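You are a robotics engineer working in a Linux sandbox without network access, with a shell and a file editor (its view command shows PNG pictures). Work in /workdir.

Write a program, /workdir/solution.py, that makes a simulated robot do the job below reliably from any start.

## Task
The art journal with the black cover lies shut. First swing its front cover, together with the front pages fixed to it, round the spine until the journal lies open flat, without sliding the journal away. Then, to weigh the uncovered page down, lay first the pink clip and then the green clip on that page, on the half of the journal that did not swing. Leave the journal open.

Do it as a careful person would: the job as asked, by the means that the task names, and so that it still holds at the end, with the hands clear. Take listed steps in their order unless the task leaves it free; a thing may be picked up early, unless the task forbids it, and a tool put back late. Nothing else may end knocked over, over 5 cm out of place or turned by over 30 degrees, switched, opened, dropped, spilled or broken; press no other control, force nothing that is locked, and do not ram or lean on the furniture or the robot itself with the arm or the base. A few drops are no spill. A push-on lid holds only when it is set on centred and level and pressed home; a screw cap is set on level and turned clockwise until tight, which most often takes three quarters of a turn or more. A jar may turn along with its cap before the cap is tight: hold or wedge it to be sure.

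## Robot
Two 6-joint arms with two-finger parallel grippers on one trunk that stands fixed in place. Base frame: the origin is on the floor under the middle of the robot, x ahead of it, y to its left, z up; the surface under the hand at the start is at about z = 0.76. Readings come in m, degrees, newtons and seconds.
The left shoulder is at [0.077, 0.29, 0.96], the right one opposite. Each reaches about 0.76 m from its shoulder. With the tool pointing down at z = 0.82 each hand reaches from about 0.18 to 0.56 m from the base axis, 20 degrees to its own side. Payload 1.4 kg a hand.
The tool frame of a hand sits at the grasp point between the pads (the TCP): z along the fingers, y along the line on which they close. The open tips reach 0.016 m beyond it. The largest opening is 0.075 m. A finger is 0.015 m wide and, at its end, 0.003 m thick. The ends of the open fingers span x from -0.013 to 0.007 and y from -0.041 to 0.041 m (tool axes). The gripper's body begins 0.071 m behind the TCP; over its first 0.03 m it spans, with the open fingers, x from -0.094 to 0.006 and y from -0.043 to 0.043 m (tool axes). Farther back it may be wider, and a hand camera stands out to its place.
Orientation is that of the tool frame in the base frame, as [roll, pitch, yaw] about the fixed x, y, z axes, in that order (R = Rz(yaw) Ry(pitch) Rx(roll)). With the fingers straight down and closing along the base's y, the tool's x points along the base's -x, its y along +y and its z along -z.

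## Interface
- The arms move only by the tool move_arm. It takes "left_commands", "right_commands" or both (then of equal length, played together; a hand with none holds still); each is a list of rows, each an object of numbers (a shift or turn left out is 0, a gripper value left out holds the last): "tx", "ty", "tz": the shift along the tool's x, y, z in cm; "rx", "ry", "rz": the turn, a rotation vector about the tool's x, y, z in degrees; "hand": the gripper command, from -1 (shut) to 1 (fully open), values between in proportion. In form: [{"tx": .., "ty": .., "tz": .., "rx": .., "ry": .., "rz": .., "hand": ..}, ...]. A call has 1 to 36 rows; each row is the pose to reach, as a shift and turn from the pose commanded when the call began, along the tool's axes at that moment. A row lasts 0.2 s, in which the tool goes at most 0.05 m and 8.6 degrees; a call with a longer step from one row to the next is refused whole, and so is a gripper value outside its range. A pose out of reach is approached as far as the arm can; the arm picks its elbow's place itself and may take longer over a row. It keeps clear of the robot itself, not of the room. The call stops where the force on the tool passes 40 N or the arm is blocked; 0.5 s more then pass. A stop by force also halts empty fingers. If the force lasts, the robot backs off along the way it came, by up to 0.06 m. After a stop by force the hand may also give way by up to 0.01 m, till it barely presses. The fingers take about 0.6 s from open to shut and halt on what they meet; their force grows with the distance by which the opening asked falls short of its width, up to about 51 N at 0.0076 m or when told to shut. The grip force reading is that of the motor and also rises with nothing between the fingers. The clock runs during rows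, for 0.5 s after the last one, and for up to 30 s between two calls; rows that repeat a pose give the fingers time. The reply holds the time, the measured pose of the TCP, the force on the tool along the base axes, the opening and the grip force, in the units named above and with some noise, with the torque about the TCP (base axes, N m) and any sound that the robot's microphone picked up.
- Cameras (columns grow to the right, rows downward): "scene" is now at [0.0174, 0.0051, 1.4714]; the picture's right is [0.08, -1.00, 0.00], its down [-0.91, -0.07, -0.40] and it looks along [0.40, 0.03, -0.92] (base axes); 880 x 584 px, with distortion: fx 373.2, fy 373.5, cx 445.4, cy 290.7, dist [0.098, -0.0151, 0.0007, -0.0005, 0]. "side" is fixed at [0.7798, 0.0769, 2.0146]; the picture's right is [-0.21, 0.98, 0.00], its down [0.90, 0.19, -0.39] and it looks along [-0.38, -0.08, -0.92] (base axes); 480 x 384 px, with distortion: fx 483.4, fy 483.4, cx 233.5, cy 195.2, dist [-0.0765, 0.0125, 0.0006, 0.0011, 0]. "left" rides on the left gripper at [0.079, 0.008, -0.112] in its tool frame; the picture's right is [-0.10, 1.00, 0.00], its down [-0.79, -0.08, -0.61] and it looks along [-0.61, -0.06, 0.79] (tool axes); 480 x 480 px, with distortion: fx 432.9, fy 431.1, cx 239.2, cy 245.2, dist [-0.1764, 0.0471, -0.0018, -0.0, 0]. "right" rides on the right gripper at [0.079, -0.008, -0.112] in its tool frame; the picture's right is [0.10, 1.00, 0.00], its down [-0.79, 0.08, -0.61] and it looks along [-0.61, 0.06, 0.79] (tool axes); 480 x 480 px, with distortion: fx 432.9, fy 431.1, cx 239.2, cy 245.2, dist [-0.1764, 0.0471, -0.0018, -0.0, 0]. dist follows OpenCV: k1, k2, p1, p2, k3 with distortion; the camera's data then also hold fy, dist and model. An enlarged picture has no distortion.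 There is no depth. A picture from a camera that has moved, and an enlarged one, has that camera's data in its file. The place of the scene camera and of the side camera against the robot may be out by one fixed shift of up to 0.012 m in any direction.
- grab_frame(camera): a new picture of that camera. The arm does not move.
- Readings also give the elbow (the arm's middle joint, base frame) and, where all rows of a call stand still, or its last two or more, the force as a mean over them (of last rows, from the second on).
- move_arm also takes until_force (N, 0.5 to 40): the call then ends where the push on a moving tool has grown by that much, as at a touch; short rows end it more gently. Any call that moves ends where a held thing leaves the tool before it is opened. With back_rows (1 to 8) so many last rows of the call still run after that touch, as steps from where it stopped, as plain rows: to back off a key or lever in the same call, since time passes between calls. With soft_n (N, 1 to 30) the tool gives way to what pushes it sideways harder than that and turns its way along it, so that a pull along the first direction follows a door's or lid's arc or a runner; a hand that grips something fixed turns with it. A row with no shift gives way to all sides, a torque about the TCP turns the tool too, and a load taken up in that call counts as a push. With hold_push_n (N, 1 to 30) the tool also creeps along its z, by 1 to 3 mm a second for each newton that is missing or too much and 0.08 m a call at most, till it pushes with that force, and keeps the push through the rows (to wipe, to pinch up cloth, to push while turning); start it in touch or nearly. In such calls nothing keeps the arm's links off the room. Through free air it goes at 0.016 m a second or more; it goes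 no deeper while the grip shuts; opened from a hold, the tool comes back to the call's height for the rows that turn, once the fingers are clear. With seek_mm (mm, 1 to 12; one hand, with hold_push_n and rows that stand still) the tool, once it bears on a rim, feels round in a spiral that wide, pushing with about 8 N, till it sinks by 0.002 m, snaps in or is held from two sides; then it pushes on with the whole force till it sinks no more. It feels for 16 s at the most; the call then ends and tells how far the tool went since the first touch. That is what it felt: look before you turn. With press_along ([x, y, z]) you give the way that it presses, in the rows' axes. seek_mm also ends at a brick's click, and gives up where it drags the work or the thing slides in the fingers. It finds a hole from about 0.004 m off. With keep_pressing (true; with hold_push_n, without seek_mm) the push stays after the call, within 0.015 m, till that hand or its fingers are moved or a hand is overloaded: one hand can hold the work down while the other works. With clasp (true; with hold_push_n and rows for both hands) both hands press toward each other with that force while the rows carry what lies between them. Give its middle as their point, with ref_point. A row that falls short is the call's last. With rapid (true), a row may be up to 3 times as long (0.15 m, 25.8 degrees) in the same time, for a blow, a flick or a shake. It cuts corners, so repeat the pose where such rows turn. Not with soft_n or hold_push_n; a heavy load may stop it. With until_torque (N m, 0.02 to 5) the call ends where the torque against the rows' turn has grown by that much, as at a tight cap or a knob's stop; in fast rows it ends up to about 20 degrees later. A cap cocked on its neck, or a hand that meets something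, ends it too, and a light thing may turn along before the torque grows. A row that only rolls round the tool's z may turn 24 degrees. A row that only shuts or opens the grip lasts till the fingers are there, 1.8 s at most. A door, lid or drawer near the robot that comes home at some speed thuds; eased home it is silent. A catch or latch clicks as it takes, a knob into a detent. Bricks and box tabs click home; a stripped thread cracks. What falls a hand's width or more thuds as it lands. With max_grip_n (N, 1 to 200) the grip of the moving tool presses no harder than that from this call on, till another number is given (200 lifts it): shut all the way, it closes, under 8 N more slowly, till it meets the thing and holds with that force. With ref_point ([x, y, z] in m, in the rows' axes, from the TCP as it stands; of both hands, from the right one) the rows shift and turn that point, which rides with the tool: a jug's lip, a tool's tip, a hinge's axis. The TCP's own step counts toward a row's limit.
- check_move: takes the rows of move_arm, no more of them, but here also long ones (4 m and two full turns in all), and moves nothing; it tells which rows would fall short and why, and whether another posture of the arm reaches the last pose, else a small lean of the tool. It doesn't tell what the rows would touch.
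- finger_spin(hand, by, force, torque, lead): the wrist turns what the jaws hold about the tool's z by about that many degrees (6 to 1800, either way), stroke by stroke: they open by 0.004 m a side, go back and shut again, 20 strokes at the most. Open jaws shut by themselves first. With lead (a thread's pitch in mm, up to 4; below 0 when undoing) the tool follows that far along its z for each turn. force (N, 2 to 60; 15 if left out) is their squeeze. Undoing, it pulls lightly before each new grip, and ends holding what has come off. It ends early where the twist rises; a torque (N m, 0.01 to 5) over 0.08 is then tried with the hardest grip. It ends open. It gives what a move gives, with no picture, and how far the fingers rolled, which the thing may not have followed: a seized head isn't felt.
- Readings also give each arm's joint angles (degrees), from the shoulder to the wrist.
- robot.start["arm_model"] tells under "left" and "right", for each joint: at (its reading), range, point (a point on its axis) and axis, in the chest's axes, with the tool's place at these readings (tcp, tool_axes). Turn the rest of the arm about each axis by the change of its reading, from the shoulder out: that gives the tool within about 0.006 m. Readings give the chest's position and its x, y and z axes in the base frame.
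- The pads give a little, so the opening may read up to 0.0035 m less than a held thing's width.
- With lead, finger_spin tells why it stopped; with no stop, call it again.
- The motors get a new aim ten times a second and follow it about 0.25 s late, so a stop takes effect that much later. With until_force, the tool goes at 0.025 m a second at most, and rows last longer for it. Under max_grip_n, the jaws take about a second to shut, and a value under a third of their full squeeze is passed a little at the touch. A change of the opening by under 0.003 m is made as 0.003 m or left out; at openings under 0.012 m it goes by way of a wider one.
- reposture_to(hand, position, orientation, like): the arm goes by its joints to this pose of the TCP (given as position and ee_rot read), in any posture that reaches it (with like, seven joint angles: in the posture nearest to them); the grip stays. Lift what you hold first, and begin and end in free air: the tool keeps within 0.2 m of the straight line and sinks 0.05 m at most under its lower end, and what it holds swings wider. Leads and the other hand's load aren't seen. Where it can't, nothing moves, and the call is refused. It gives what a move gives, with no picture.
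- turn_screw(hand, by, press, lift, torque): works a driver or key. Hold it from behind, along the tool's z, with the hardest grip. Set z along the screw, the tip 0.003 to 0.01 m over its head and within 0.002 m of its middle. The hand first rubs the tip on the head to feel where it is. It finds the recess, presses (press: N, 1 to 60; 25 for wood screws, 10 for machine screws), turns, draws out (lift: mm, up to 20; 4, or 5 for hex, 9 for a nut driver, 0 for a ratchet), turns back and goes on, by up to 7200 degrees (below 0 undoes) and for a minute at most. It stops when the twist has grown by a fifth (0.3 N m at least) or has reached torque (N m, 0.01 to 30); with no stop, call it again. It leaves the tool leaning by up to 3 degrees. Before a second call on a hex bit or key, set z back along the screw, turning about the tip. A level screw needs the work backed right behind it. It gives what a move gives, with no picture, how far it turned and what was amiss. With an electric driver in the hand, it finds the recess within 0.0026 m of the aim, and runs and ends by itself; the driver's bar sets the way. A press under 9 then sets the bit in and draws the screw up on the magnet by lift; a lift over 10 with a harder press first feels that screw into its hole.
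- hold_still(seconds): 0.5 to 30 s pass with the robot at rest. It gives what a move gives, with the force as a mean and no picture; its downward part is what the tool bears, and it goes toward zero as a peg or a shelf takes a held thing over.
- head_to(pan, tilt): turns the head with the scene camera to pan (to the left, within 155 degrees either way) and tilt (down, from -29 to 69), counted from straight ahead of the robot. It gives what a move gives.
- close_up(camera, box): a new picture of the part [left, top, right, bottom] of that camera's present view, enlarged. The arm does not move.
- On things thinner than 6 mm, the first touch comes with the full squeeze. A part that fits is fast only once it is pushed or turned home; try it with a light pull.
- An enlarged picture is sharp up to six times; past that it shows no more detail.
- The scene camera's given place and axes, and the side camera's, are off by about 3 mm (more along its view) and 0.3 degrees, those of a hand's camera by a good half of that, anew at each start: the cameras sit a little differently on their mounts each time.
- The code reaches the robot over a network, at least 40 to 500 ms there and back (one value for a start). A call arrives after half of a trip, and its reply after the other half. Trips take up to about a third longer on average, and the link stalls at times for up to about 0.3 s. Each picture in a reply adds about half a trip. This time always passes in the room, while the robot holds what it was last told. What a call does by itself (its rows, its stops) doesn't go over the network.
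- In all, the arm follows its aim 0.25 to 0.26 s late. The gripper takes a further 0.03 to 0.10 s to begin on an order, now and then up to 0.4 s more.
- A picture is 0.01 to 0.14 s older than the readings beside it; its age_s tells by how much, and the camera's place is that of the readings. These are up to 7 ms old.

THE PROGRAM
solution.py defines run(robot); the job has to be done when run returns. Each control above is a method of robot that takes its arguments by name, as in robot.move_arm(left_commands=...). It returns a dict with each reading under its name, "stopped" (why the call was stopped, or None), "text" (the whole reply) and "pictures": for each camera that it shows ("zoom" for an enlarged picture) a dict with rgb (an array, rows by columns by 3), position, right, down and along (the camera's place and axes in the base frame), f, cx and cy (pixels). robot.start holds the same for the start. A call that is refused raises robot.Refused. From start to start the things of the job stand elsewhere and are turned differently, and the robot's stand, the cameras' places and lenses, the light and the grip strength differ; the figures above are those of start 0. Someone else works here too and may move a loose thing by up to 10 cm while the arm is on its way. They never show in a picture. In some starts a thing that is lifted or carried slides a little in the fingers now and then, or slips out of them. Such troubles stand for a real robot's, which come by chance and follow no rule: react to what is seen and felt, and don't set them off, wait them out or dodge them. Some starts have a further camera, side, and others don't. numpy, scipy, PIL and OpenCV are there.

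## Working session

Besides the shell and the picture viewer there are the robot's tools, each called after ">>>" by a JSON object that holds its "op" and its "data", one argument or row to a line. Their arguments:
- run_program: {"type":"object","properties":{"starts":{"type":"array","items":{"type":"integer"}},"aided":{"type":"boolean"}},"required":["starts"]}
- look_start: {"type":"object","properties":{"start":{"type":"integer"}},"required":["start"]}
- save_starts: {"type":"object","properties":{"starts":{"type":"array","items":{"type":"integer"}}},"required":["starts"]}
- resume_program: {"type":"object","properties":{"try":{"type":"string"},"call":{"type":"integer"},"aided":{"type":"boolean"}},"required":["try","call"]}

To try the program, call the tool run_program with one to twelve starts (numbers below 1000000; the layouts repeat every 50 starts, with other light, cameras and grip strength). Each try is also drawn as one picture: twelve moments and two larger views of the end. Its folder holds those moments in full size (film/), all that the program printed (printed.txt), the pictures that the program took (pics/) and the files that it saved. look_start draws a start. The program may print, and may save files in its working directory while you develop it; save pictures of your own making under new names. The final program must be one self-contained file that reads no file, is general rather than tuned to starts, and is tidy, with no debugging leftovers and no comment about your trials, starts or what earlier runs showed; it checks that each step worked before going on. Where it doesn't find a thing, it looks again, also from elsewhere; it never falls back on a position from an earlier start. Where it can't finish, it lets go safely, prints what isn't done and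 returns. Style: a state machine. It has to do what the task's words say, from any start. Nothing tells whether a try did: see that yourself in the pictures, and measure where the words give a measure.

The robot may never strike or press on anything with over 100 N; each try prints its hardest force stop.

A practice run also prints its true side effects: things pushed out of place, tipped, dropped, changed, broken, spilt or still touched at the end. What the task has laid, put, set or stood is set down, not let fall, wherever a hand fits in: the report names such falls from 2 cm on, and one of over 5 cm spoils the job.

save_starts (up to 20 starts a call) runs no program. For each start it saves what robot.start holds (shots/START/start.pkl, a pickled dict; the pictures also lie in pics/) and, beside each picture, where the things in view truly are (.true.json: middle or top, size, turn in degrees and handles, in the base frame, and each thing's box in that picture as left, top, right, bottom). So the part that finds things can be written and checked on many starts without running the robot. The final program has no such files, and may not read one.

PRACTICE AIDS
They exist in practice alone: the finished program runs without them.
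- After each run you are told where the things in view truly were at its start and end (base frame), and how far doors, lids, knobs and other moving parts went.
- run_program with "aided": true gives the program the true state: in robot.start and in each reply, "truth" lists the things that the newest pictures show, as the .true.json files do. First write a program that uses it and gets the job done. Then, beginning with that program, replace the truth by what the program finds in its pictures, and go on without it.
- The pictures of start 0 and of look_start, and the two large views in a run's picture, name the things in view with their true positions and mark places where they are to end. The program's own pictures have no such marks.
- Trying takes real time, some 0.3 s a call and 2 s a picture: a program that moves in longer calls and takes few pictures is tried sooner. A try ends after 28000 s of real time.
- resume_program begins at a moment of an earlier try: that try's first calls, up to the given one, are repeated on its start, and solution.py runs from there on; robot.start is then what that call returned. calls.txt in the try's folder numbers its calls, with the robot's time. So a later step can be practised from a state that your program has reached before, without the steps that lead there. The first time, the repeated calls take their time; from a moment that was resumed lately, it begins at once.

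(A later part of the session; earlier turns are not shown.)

>>> {"op": "run_program", "data": {
  "starts": [66,68,16,18,27,20],
  "aided": true
}}

```text
start 66: the program ran to its end; ended at 153 s after 90 calls; force stops 0; side effects: none; picture: runs/016_start66/film.png
truly, at the start (base frame, m): journal front pages middle [0.559, -0.001, 0.777], turned to -0.0 degrees (shut 0.0, open 183.0); pink clip middle [0.309, -0.172, 0.768], turned 171.0 degrees; art journal middle [0.561, -0.004, 0.767], turned -135.0 degrees; green clip middle [0.432, -0.056, 0.768], turned 93.0 degrees; pink clip jaw middle [0.306, -0.171, 0.778], turned to -0.0 degrees (shut 0.0, open 34.0); green clip jaw middle [0.432, -0.053, 0.778], turned to -0.0 degrees (shut 0.0, open 34.0); pen cap middle [0.436, -0.315, 0.769], turned -175.0 degrees; ballpoint pen middle [0.504, -0.308, 0.768], turned -175.0 degrees; written journal page middle [0.56, 0.0, 0.773], turned to -0.0 degrees (shut 0.0, open 181.0); blank journal page middle [0.56, 0.0, 0.773], turned to -0.0 degrees (shut 0.0, open 181.0); kraft art board middle [0.267, -0.486, 0.761], turned -42.0 degrees; paint towel middle [0.474, -0.445, 0.774], its own corners [[0.505, -0.337, 0.766], [0.495, -0.339, 0.772], [0.484, -0.331, 0.776], [0.509, -0.342, 0.783]], 27% lying open
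truly, at the end (base frame, m): journal front pages middle [0.655, 0.095, 0.768], turned to 182.1 degrees (shut 0.0, open 183.0); pink clip middle [0.583, -0.035, 0.782], turned -155.0 degrees; art journal middle [0.562, -0.004, 0.767], turned -135.0 degrees; green clip middle [0.521, 0.016, 0.781], turned 35.0 degrees; kraft art board middle [0.267, -0.486, 0.761], turned -42.0 degrees; pen cap middle [0.436, -0.315, 0.769], turned -175.0 degrees; paint towel middle [0.474, -0.445, 0.774], its own corners [[0.505, -0.337, 0.766], [0.495, -0.339, 0.772], [0.484, -0.331, 0.776], [0.509, -0.342, 0.783]], 27% lying open; ballpoint pen middle [0.504, -0.308, 0.768], turned -175.0 degrees; wooden stamp middle [0.166, -0.619, 0.773], turned -138.0 degrees; wooden stamp middle [0.219, -0.672, 0.773], turned -131.0 degrees; heat tool switch middle [0.432, -0.697, 0.812], slid to 0.0 (shut 0.0, open 0.012); heat tool middle [0.406, -0.689, 0.784], turned 163.0 degrees; wooden stamp middle [0.152, -0.704, 0.773], turned -129.0 degrees; cling stamp middle [0.66, -0.454, 0.769], turned -135.0 degrees; wooden stamp middle [0.205, -0.757, 0.773], turned -143.0 degrees
truly, parts that move: journal front pages turns from 0 (shut) to 183 (open) degrees: -0 at the start, -0 to 182.1 on the way, 182.1 at the end; pink clip jaw turns from 0 (shut) to 34 (open) degrees: -0 at the start, -0 to -0 on the way, -0 at the end; green clip jaw turns from 0 (shut) to 34 (open) degrees: -0 at the start, -0 to -0 on the way, -0 at the end; written journal page turns from 0 (shut) to 181 (open) degrees: -0 at the start, -0 to -0 on the way, -0 at the end; blank journal page turns from 0 (shut) to 181 (open) degrees: -0 at the start, -0 to -0 on the way, -0 at the end; heat tool switch slides from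 0 (shut) to 12 (open) mm: 0 at the start, 0 to 0 on the way, 0 at the end
Trouble in pick: the green clip is not where it was

start 68: the program ran to its end; ended at 178 s after 108 calls; force stops 0; side effects: none; picture: runs/016_start68/film.png
truly, at the start (base frame, m): journal front pages middle [0.532, 0.009, 0.777], turned to -0.0 degrees (shut 0.0, open 183.0); pink clip middle [0.371, -0.033, 0.768], turned 125.0 degrees; art journal middle [0.533, 0.006, 0.767], turned -135.0 degrees; green clip middle [0.346, -0.167, 0.768], turned -163.0 degrees; green clip jaw middle [0.344, -0.168, 0.778], turned to -0.0 degrees (shut 0.0, open 34.0); pink clip jaw middle [0.369, -0.03, 0.778], turned to -0.0 degrees (shut 0.0, open 34.0); written journal page middle [0.533, 0.01, 0.773], turned to -0.0 degrees (shut 0.0, open 181.0); blank journal page middle [0.533, 0.01, 0.773], turned to -0.0 degrees (shut 0.0, open 181.0); pen cap middle [0.436, -0.315, 0.769], turned -175.0 degrees; ballpoint pen middle [0.504, -0.308, 0.768], turned -175.0 degrees
truly, at the end (base frame, m): journal front pages middle [0.627, 0.105, 0.767], turned to 182.1 degrees (shut 0.0, open 183.0); pink clip middle [0.557, -0.026, 0.782], turned 28.0 degrees; art journal middle [0.533, 0.006, 0.767], turned -135.0 degrees; green clip middle [0.498, 0.027, 0.781], turned -144.0 degrees; kraft art board middle [0.267, -0.486, 0.761], turned -42.0 degrees; pen cap middle [0.436, -0.315, 0.769], turned -175.0 degrees; paint towel middle [0.474, -0.445, 0.774], its own corners [[0.505, -0.337, 0.766], [0.495, -0.339, 0.772], [0.484, -0.332, 0.776], [0.509, -0.342, 0.783]], 27% lying open; ballpoint pen middle [0.504, -0.308, 0.768], turned -175.0 degrees; wooden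 stamp middle [0.219, -0.672, 0.773], turned -131.0 degrees; heat tool switch middle [0.431, -0.697, 0.812], slid to 0.0 (shut 0.0, open 0.012); heat tool middle [0.406, -0.689, 0.784], turned 163.0 degrees; cling stamp middle [0.66, -0.454, 0.769], turned -135.0 degrees
truly, parts that move: journal front pages turns from 0 (shut) to 183 (open) degrees: -0 at the start, -0 to 182.1 on the way, 182.1 at the end; green clip jaw turns from 0 (shut) to 34 (open) degrees: -0 at the start, -0 to -0 on the way, -0 at the end; pink clip jaw turns from 0 (shut) to 34 (open) degrees: -0 at the start, -0 to 0.1 on the way, -0 at the end; written journal page turns from 0 (shut) to 181 (open) degrees: -0 at the start, -0 to -0 on the way, -0 at the end; blank journal page turns from 0 (shut) to 181 (open) degrees: -0 at the start, -0 to -0 on the way, -0 at the end; blue clip jaw turns from 0 (shut) to 34 (open) degrees: -0 at the start, -0 to -0 on the way, -0 at the end; heat tool switch slides from 0 (shut) to 12 (open) mm: 0 at the start, 0 to 0 on the way, 0 at the end
Trouble in pick: the pink clip is not where it was

start 16: the program ran to its end; ended at 175 s after 100 calls; force stops 0; side effects: none; picture: runs/016_start16/film.png
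truly, at the start (base frame, m): journal front pages middle [0.559, -0.001, 0.777], turned to -0.0 degrees (shut 0.0, open 183.0); pink clip middle [0.309, -0.172, 0.768], turned 171.0 degrees; art journal middle [0.561, -0.004, 0.767], turned -135.0 degrees; green clip middle [0.432, -0.056, 0.768], turned 93.0 degrees; pink clip jaw middle [0.306, -0.171, 0.778], turned to -0.0 degrees (shut 0.0, open 34.0); green clip jaw middle [0.432, -0.053, 0.778], turned to -0.0 degrees (shut 0.0, open 34.0); pen cap middle [0.436, -0.315, 0.769], turned -175.0 degrees; ballpoint pen middle [0.504, -0.308, 0.768], turned -175.0 degrees; written journal page middle [0.56, 0.0, 0.773], turned to -0.0 degrees (shut 0.0, open 181.0); blank journal page middle [0.56, 0.0, 0.773], turned to -0.0 degrees (shut 0.0, open 181.0); paint towel middle [0.474, -0.445, 0.774], its own corners [[0.505, -0.337, 0.766], [0.495, -0.339, 0.772], [0.484, -0.331, 0.776], [0.509, -0.342, 0.783]], 27% lying open; kraft art board middle [0.267, -0.486, 0.761], turned -42.0 degrees
truly, at the end (base frame, m): journal front pages middle [0.657, 0.095, 0.768], turned to 182.1 degrees (shut 0.0, open 183.0); pink clip middle [0.585, -0.037, 0.782], turned -155.0 degrees; art journal middle [0.561, -0.002, 0.767], turned -136.0 degrees; green clip middle [0.527, 0.017, 0.781], turned 32.0 degrees; kraft art board middle [0.267, -0.486, 0.761], turned -42.0 degrees; pen cap middle [0.436, -0.315, 0.769], turned -175.0 degrees; paint towel middle [0.474, -0.445, 0.774], its own corners [[0.505, -0.337, 0.766], [0.495, -0.339, 0.772], [0.484, -0.331, 0.776], [0.509, -0.342, 0.783]], 27% lying open; ballpoint pen middle [0.504, -0.308, 0.768], turned -175.0 degrees; wooden stamp middle [0.166, -0.619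, 0.773], turned -138.0 degrees; wooden stamp middle [0.219, -0.672, 0.773], turned -131.0 degrees; heat tool middle [0.406, -0.689, 0.784], turned 163.0 degrees; cling stamp middle [0.66, -0.454, 0.769], turned -135.0 degrees
truly, parts that move: journal front pages turns from 0 (shut) to 183 (open) degrees: -0 at the start, -0 to 182.1 on the way, 182.1 at the end; pink clip jaw turns from 0 (shut) to 34 (open) degrees: -0 at the start, -0 to -0 on the way, -0 at the end; green clip jaw turns from 0 (shut) to 34 (open) degrees: -0 at the start, -0 to -0 on the way, -0 at the end; written journal page turns from 0 (shut) to 181 (open) degrees: -0 at the start, -0 to -0 on the way, -0 at the end; blank journal page turns from 0 (shut) to 181 (open) degrees: -0 at the start, -0 to -0 on the way, -0 at the end; stamp case lid turns from 0 (shut) to 175 (open) degrees: -0 at the start, -0 to -0 on the way, -0 at the end

start 18: the program ran to its end; ended at 175 s after 98 calls; force stops 0; side effects: none; picture: runs/016_start18/film.png
truly, at the start (base frame, m): journal front pages middle [0.532, 0.009, 0.777], turned to -0.0 degrees (shut 0.0, open 183.0); pink clip middle [0.371, -0.032, 0.768], turned 125.0 degrees; art journal middle [0.533, 0.007, 0.767], turned -135.0 degrees; green clip middle [0.347, -0.167, 0.768], turned -163.0 degrees; green clip jaw middle [0.344, -0.168, 0.778], turned to -0.0 degrees (shut 0.0, open 34.0); pink clip jaw middle [0.369, -0.03, 0.778], turned to -0.0 degrees (shut 0.0, open 34.0); pen cap middle [0.436, -0.315, 0.769], turned -175.0 degrees; ballpoint pen middle [0.504, -0.308, 0.768], turned -175.0 degrees; written journal page middle [0.533, 0.01, 0.773], turned to -0.0 degrees (shut 0.0, open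 181.0); blank journal page middle [0.533, 0.01, 0.773], turned to -0.0 degrees (shut 0.0, open 181.0); paint towel middle [0.474, -0.445, 0.774], its own corners [[0.505, -0.337, 0.766], [0.495, -0.339, 0.772], [0.484, -0.331, 0.776], [0.509, -0.342, 0.783]], 27% lying open; kraft art board middle [0.267, -0.486, 0.761], turned -42.0 degrees
truly, at the end (base frame, m): journal front pages middle [0.628, 0.105, 0.767], turned to 182.1 degrees (shut 0.0, open 183.0); pink clip middle [0.554, -0.032, 0.782], turned 27.0 degrees; art journal middle [0.533, 0.007, 0.767], turned -135.0 degrees; green clip middle [0.494, 0.027, 0.781], turned -146.0 degrees; kraft art board middle [0.267, -0.486, 0.761], turned -42.0 degrees; pen cap middle [0.436, -0.315, 0.769], turned -175.0 degrees; paint towel middle [0.474, -0.445, 0.774], its own corners [[0.505, -0.337, 0.766], [0.495, -0.339, 0.772], [0.484, -0.331, 0.776], [0.509, -0.342, 0.783]], 27% lying open; ballpoint pen middle [0.504, -0.308, 0.768], turned -175.0 degrees; wooden stamp middle [0.219, -0.672, 0.773], turned -131.0 degrees; heat tool middle [0.406, -0.689, 0.784], turned 163.0 degrees; cling stamp middle [0.66, -0.454, 0.769], turned -135.0 degrees
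truly, parts that move: journal front pages turns from 0 (shut) to 183 (open) degrees: -0 at the start, -0 to 182.1 on the way, 182.1 at the end; green clip jaw turns from 0 (shut) to 34 (open) degrees: -0 at the start, -0 to -0 on the way, -0 at the end; pink clip jaw turns from 0 (shut) to 34 (open) degrees: -0 at the start, -0 to -0 on the way, -0 at the end; written journal page turns from 0 (shut) to 181 (open) degrees: -0 at the start, -0 to -0 on the way, -0 at the end; blank journal page turns from 0 (shut) to 181 (open) degrees: -0 at the start, -0 to -0 on the way, -0 at the end

start 27: the program ran to its end; ended at 158 s after 100 calls; force stops 0; side effects: none; picture: runs/016_start27/film.png
truly, at the start (base frame, m): journal front pages middle [0.532, 0.009, 0.777], turned to -0.0 degrees (shut 0.0, open 183.0); pink clip middle [0.407, -0.095, 0.768], turned -127.0 degrees; art journal middle [0.533, 0.006, 0.767], turned -135.0 degrees; green clip middle [0.501, -0.127, 0.768], turned 2.0 degrees; pink clip jaw middle [0.405, -0.097, 0.778], turned to -0.0 degrees (shut 0.0, open 34.0); green clip jaw middle [0.504, -0.127, 0.778], turned to -0.0 degrees (shut 0.0, open 34.0); written journal page middle [0.533, 0.01, 0.773], turned to -0.0 degrees (shut 0.0, open 181.0); blank journal page middle [0.533, 0.01, 0.773], turned to -0.0 degrees (shut 0.0, open 181.0); pen cap middle [0.436, -0.315, 0.769], turned -175.0 degrees; ballpoint pen middle [0.504, -0.308, 0.768], turned -175.0 degrees
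truly, at the end (base frame, m): journal front pages middle [0.628, 0.106, 0.767], turned to 182.1 degrees (shut 0.0, open 183.0); pink clip middle [0.555, -0.032, 0.782], turned -152.0 degrees; art journal middle [0.533, 0.007, 0.767], turned -135.0 degrees; green clip middle [0.499, 0.025, 0.781], turned 36.0 degrees; kraft art board middle [0.267, -0.486, 0.761], turned -42.0 degrees; pen cap middle [0.436, -0.315, 0.769], turned -175.0 degrees; paint towel middle [0.474, -0.445, 0.774], its own corners [[0.505, -0.337, 0.766], [0.495, -0.339, 0.772], [0.484, -0.332, 0.776], [0.509, -0.342, 0.783]], 27% lying open; ballpoint pen middle [0.504, -0.308, 0.768], turned -175.0 degrees; wooden stamp middle [0.166, -0.619, 0.773], turned -138.0 degrees; wooden stamp middle [0.219, -0.672, 0.773], turned -131.0 degrees; heat tool switch middle [0.431, -0.697, 0.812], slid to 0.0 (shut 0.0, open 0.012); heat tool middle [0.406, -0.689, 0.784], turned 163.0 degrees; wooden stamp middle [0.205, -0.757, 0.773], turned -143.0 degrees; cling stamp middle [0.66, -0.454, 0.769], turned -135.0 degrees
truly, parts that move: journal front pages turns from 0 (shut) to 183 (open) degrees: -0 at the start, -0 to 182.1 on the way, 182.1 at the end; pink clip jaw turns from 0 (shut) to 34 (open) degrees: -0 at the start, -0 to -0 on the way, -0 at the end; green clip jaw turns from 0 (shut) to 34 (open) degrees: -0 at the start, -0 to -0 on the way, -0 at the end; written journal page turns from 0 (shut) to 181 (open) degrees: -0 at the start, -0 to -0 on the way, -0 at the end; blank journal page turns from 0 (shut) to 181 (open) degrees: -0 at the start, -0 to -0 on the way, -0 at the end; blue clip jaw turns from 0 (shut) to 34 (open) degrees: -0 at the start, -0 to -0 on the way, -0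 at the end; stamp case lid turns from 0 (shut) to 175 (open) degrees: -0 at the start, -0 to -0 on the way, -0 at the end; heat tool switch slides from 0 (shut) to 12 (open) mm: 0 at the start, 0 to 0 on the way, 0 at the end

start 20: the program ran to its end; ended at 175 s after 89 calls; force stops 0; side effects: none; picture: runs/016_start20/film.png
truly, at the start (base frame, m): journal front pages middle [0.532, -0.062, 0.777], turned to -0.0 degrees (shut 0.0, open 183.0); pink clip middle [0.3, -0.148, 0.768], turned 123.0 degrees; art journal middle [0.533, -0.064, 0.767], turned -135.0 degrees; green clip middle [0.371, -0.141, 0.768], turned 112.0 degrees; pink clip jaw middle [0.298, -0.146, 0.778], turned to -0.0 degrees (shut 0.0, open 34.0); green clip jaw middle [0.37, -0.138, 0.778], turned to -0.0 degrees (shut 0.0, open 34.0); pen cap middle [0.436, -0.386, 0.769], turned -175.0 degrees; written journal page middle [0.533, -0.061, 0.773], turned to -0.0 degrees (shut 0.0, open 181.0); blank journal page middle [0.533, -0.061, 0.773], turned to -0.0 degrees (shut 0.0, open 181.0); ballpoint pen middle [0.504, -0.378, 0.768], turned -175.0 degrees; kraft art board middle [0.267, -0.556, 0.761], turned -42.0 degrees; paint towel middle [0.474, -0.516, 0.774], its own corners [[0.505, -0.407, 0.766], [0.495, -0.41, 0.772], [0.484, -0.402, 0.776], [0.509, -0.413, 0.783]], 27% lying open
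truly, at the end (base frame, m): journal front pages middle [0.635, 0.036, 0.768], turned to 182.1 degrees (shut 0.0, open 183.0); pink clip middle [0.559, -0.099, 0.782], turned -157.0 degrees; art journal middle [0.543, -0.064, 0.767], turned -134.0 degrees; green clip middle [0.507, -0.044, 0.781], turned -150.0 degrees; pen cap middle [0.436, -0.386, 0.769], turned -175.0 degrees; kraft art board middle [0.267, -0.556, 0.761], turned -42.0 degrees; ballpoint pen middle [0.504, -0.378, 0.768], turned -175.0 degrees; paint towel middle [0.474, -0.516, 0.774], its own corners [[0.505, -0.407, 0.766], [0.495, -0.41, 0.772], [0.484, -0.402, 0.776], [0.509, -0.413, 0.783]], 27% lying open; wooden stamp middle [0.166, -0.689, 0.773], turned -138.0 degrees; wooden stamp middle [0.219, -0.742, 0.773], turned -131.0 degrees; heat tool switch middle [0.432, -0.768, 0.812], slid to 0.0 (shut 0.0, open 0.012); heat tool middle [0.406, -0.76, 0.784], turned 163.0 degrees; cling stamp middle [0.66, -0.524, 0.769], turned -135.0 degrees; pink clip jaw middle [0.556, -0.1, 0.792], turned to -0.0 degrees (shut 0.0, open 34.0)
truly, parts that move: journal front pages turns from 0 (shut) to 183 (open) degrees: -0 at the start, -0 to 182.1 on the way, 182.1 at the end; pink clip jaw turns from 0 (shut) to 34 (open) degrees: -0 at the start, -0 to -0 on the way, -0 at the end; green clip jaw turns from 0 (shut) to 34 (open) degrees: -0 at the start, -0 to -0 on the way, -0 at the end; written journal page turns from 0 (shut) to 181 (open) degrees: -0 at the start, -0 to -0 on the way, -0 at the end; blank journal page turns from 0 (shut) to 181 (open) degrees: -0 at the start, -0 to -0 on the way, -0 at the end; heat tool switch slides from 0 (shut) to 12 (open) mm: 0 at the start, 0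 to 0 on the way, 0 at the end
Trouble in pick: the green clip is not where it was
```

```bash
cd /workdir; cut -c1-200 runs/016_start20/spy.txt
```

```text
[0 t0] survey
  # 1 journal (-0.0, [0.58, -0.014, 0.774])
  # 4 pink ([0.3, -0.148, 0.768], 123.0, 0)
  # 4 green ([0.371, -0.141, 0.768], 112.0, 0)
[6 t7] calibrate
  cal [-0.3 -0.1 -0.   1.5  0.8 -1.7] [-1.  -6.   0.5]
  cal [-1.4  0.5 -0.   4.6 -2.3 -0.8] [ 9.9 -4.7  1.6]
[18 t30] plan_opening
  skew None None
[18 t30] plan_move
  move green 15 [300.   19.8 -12.8]
[18 t30] pick
  # 22 green ([0.343, -0.236, 0.768], 102.0, 0)
Trouble in pick: the green clip is not where it was
[22 t40] put_down
[22 t40] back_off
[24 t44] survey
[27 t50] plan_opening
  skew 0 25
[27 t50] hook
  tip [146.8 -12.4  -6.2] tabshift [ 3.6 -6.7  4.4] None
[34 t69] lift
  # 36 journal (9.3, [0.582, -0.012, 0.774])
  # 37 journal (20.7, [0.585, -0.009, 0.774])
  # 39 journal (28.1, [0.585, -0.009, 0.774])
  # 40 journal (36.7, [0.585, -0.009, 0.774])
  # 41 journal (46.7, [0.585, -0.009, 0.774])
  tip [ 88.5 -15.  106. ] tabshift [ 3.6 -6.7  4.4] 49
[43 t80] take_over
  # 47 journal (39.7, [0.585, -0.01, 0.774])
[48 t88] lay_open
  # 50 journal (166.7, [0.584, -0.01, 0.774])
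  # 51 journal (172.4, [0.585, -0.01, 0.774])
  # 52 journal (182.1, [0.585, -0.01, 0.774])
[53 t108] survey
[55 t112] plan_move
  move pink 15 [82. 40.  0.]
[55 t112] pick
  width 0.017 tip in clip [2.8 2.3 3.6] side False err [-4.2 -8.4]
[63 t124] carry
  release: width 0.017 tip z 4.1
  # 68 pink ([0.555, -0.096, 0.783], -158.0, 1)
[70 t138] survey
[72 t142] plan_move
  move green 15 [ 82. -40.   0.]
[72 t142] pick
  width 0.0172 tip in clip [3.6 2.2 2.9] side False err [ -7.4 -10.5]
[80 t155] carry
  release: width 0.0172 tip z 1.6
  # 85 green ([0.504, -0.04, 0.781], -150.0, 1)
  # 86 journal (182.1, [0.588, -0.013, 0.774])
[87 t171] survey
  # 89 pink ([0.559, -0.099, 0.782], -157.0, 1)
  # 89 green ([0.507, -0.044, 0.781], -150.0, 1)
The journal is open, both clips are on it.
```

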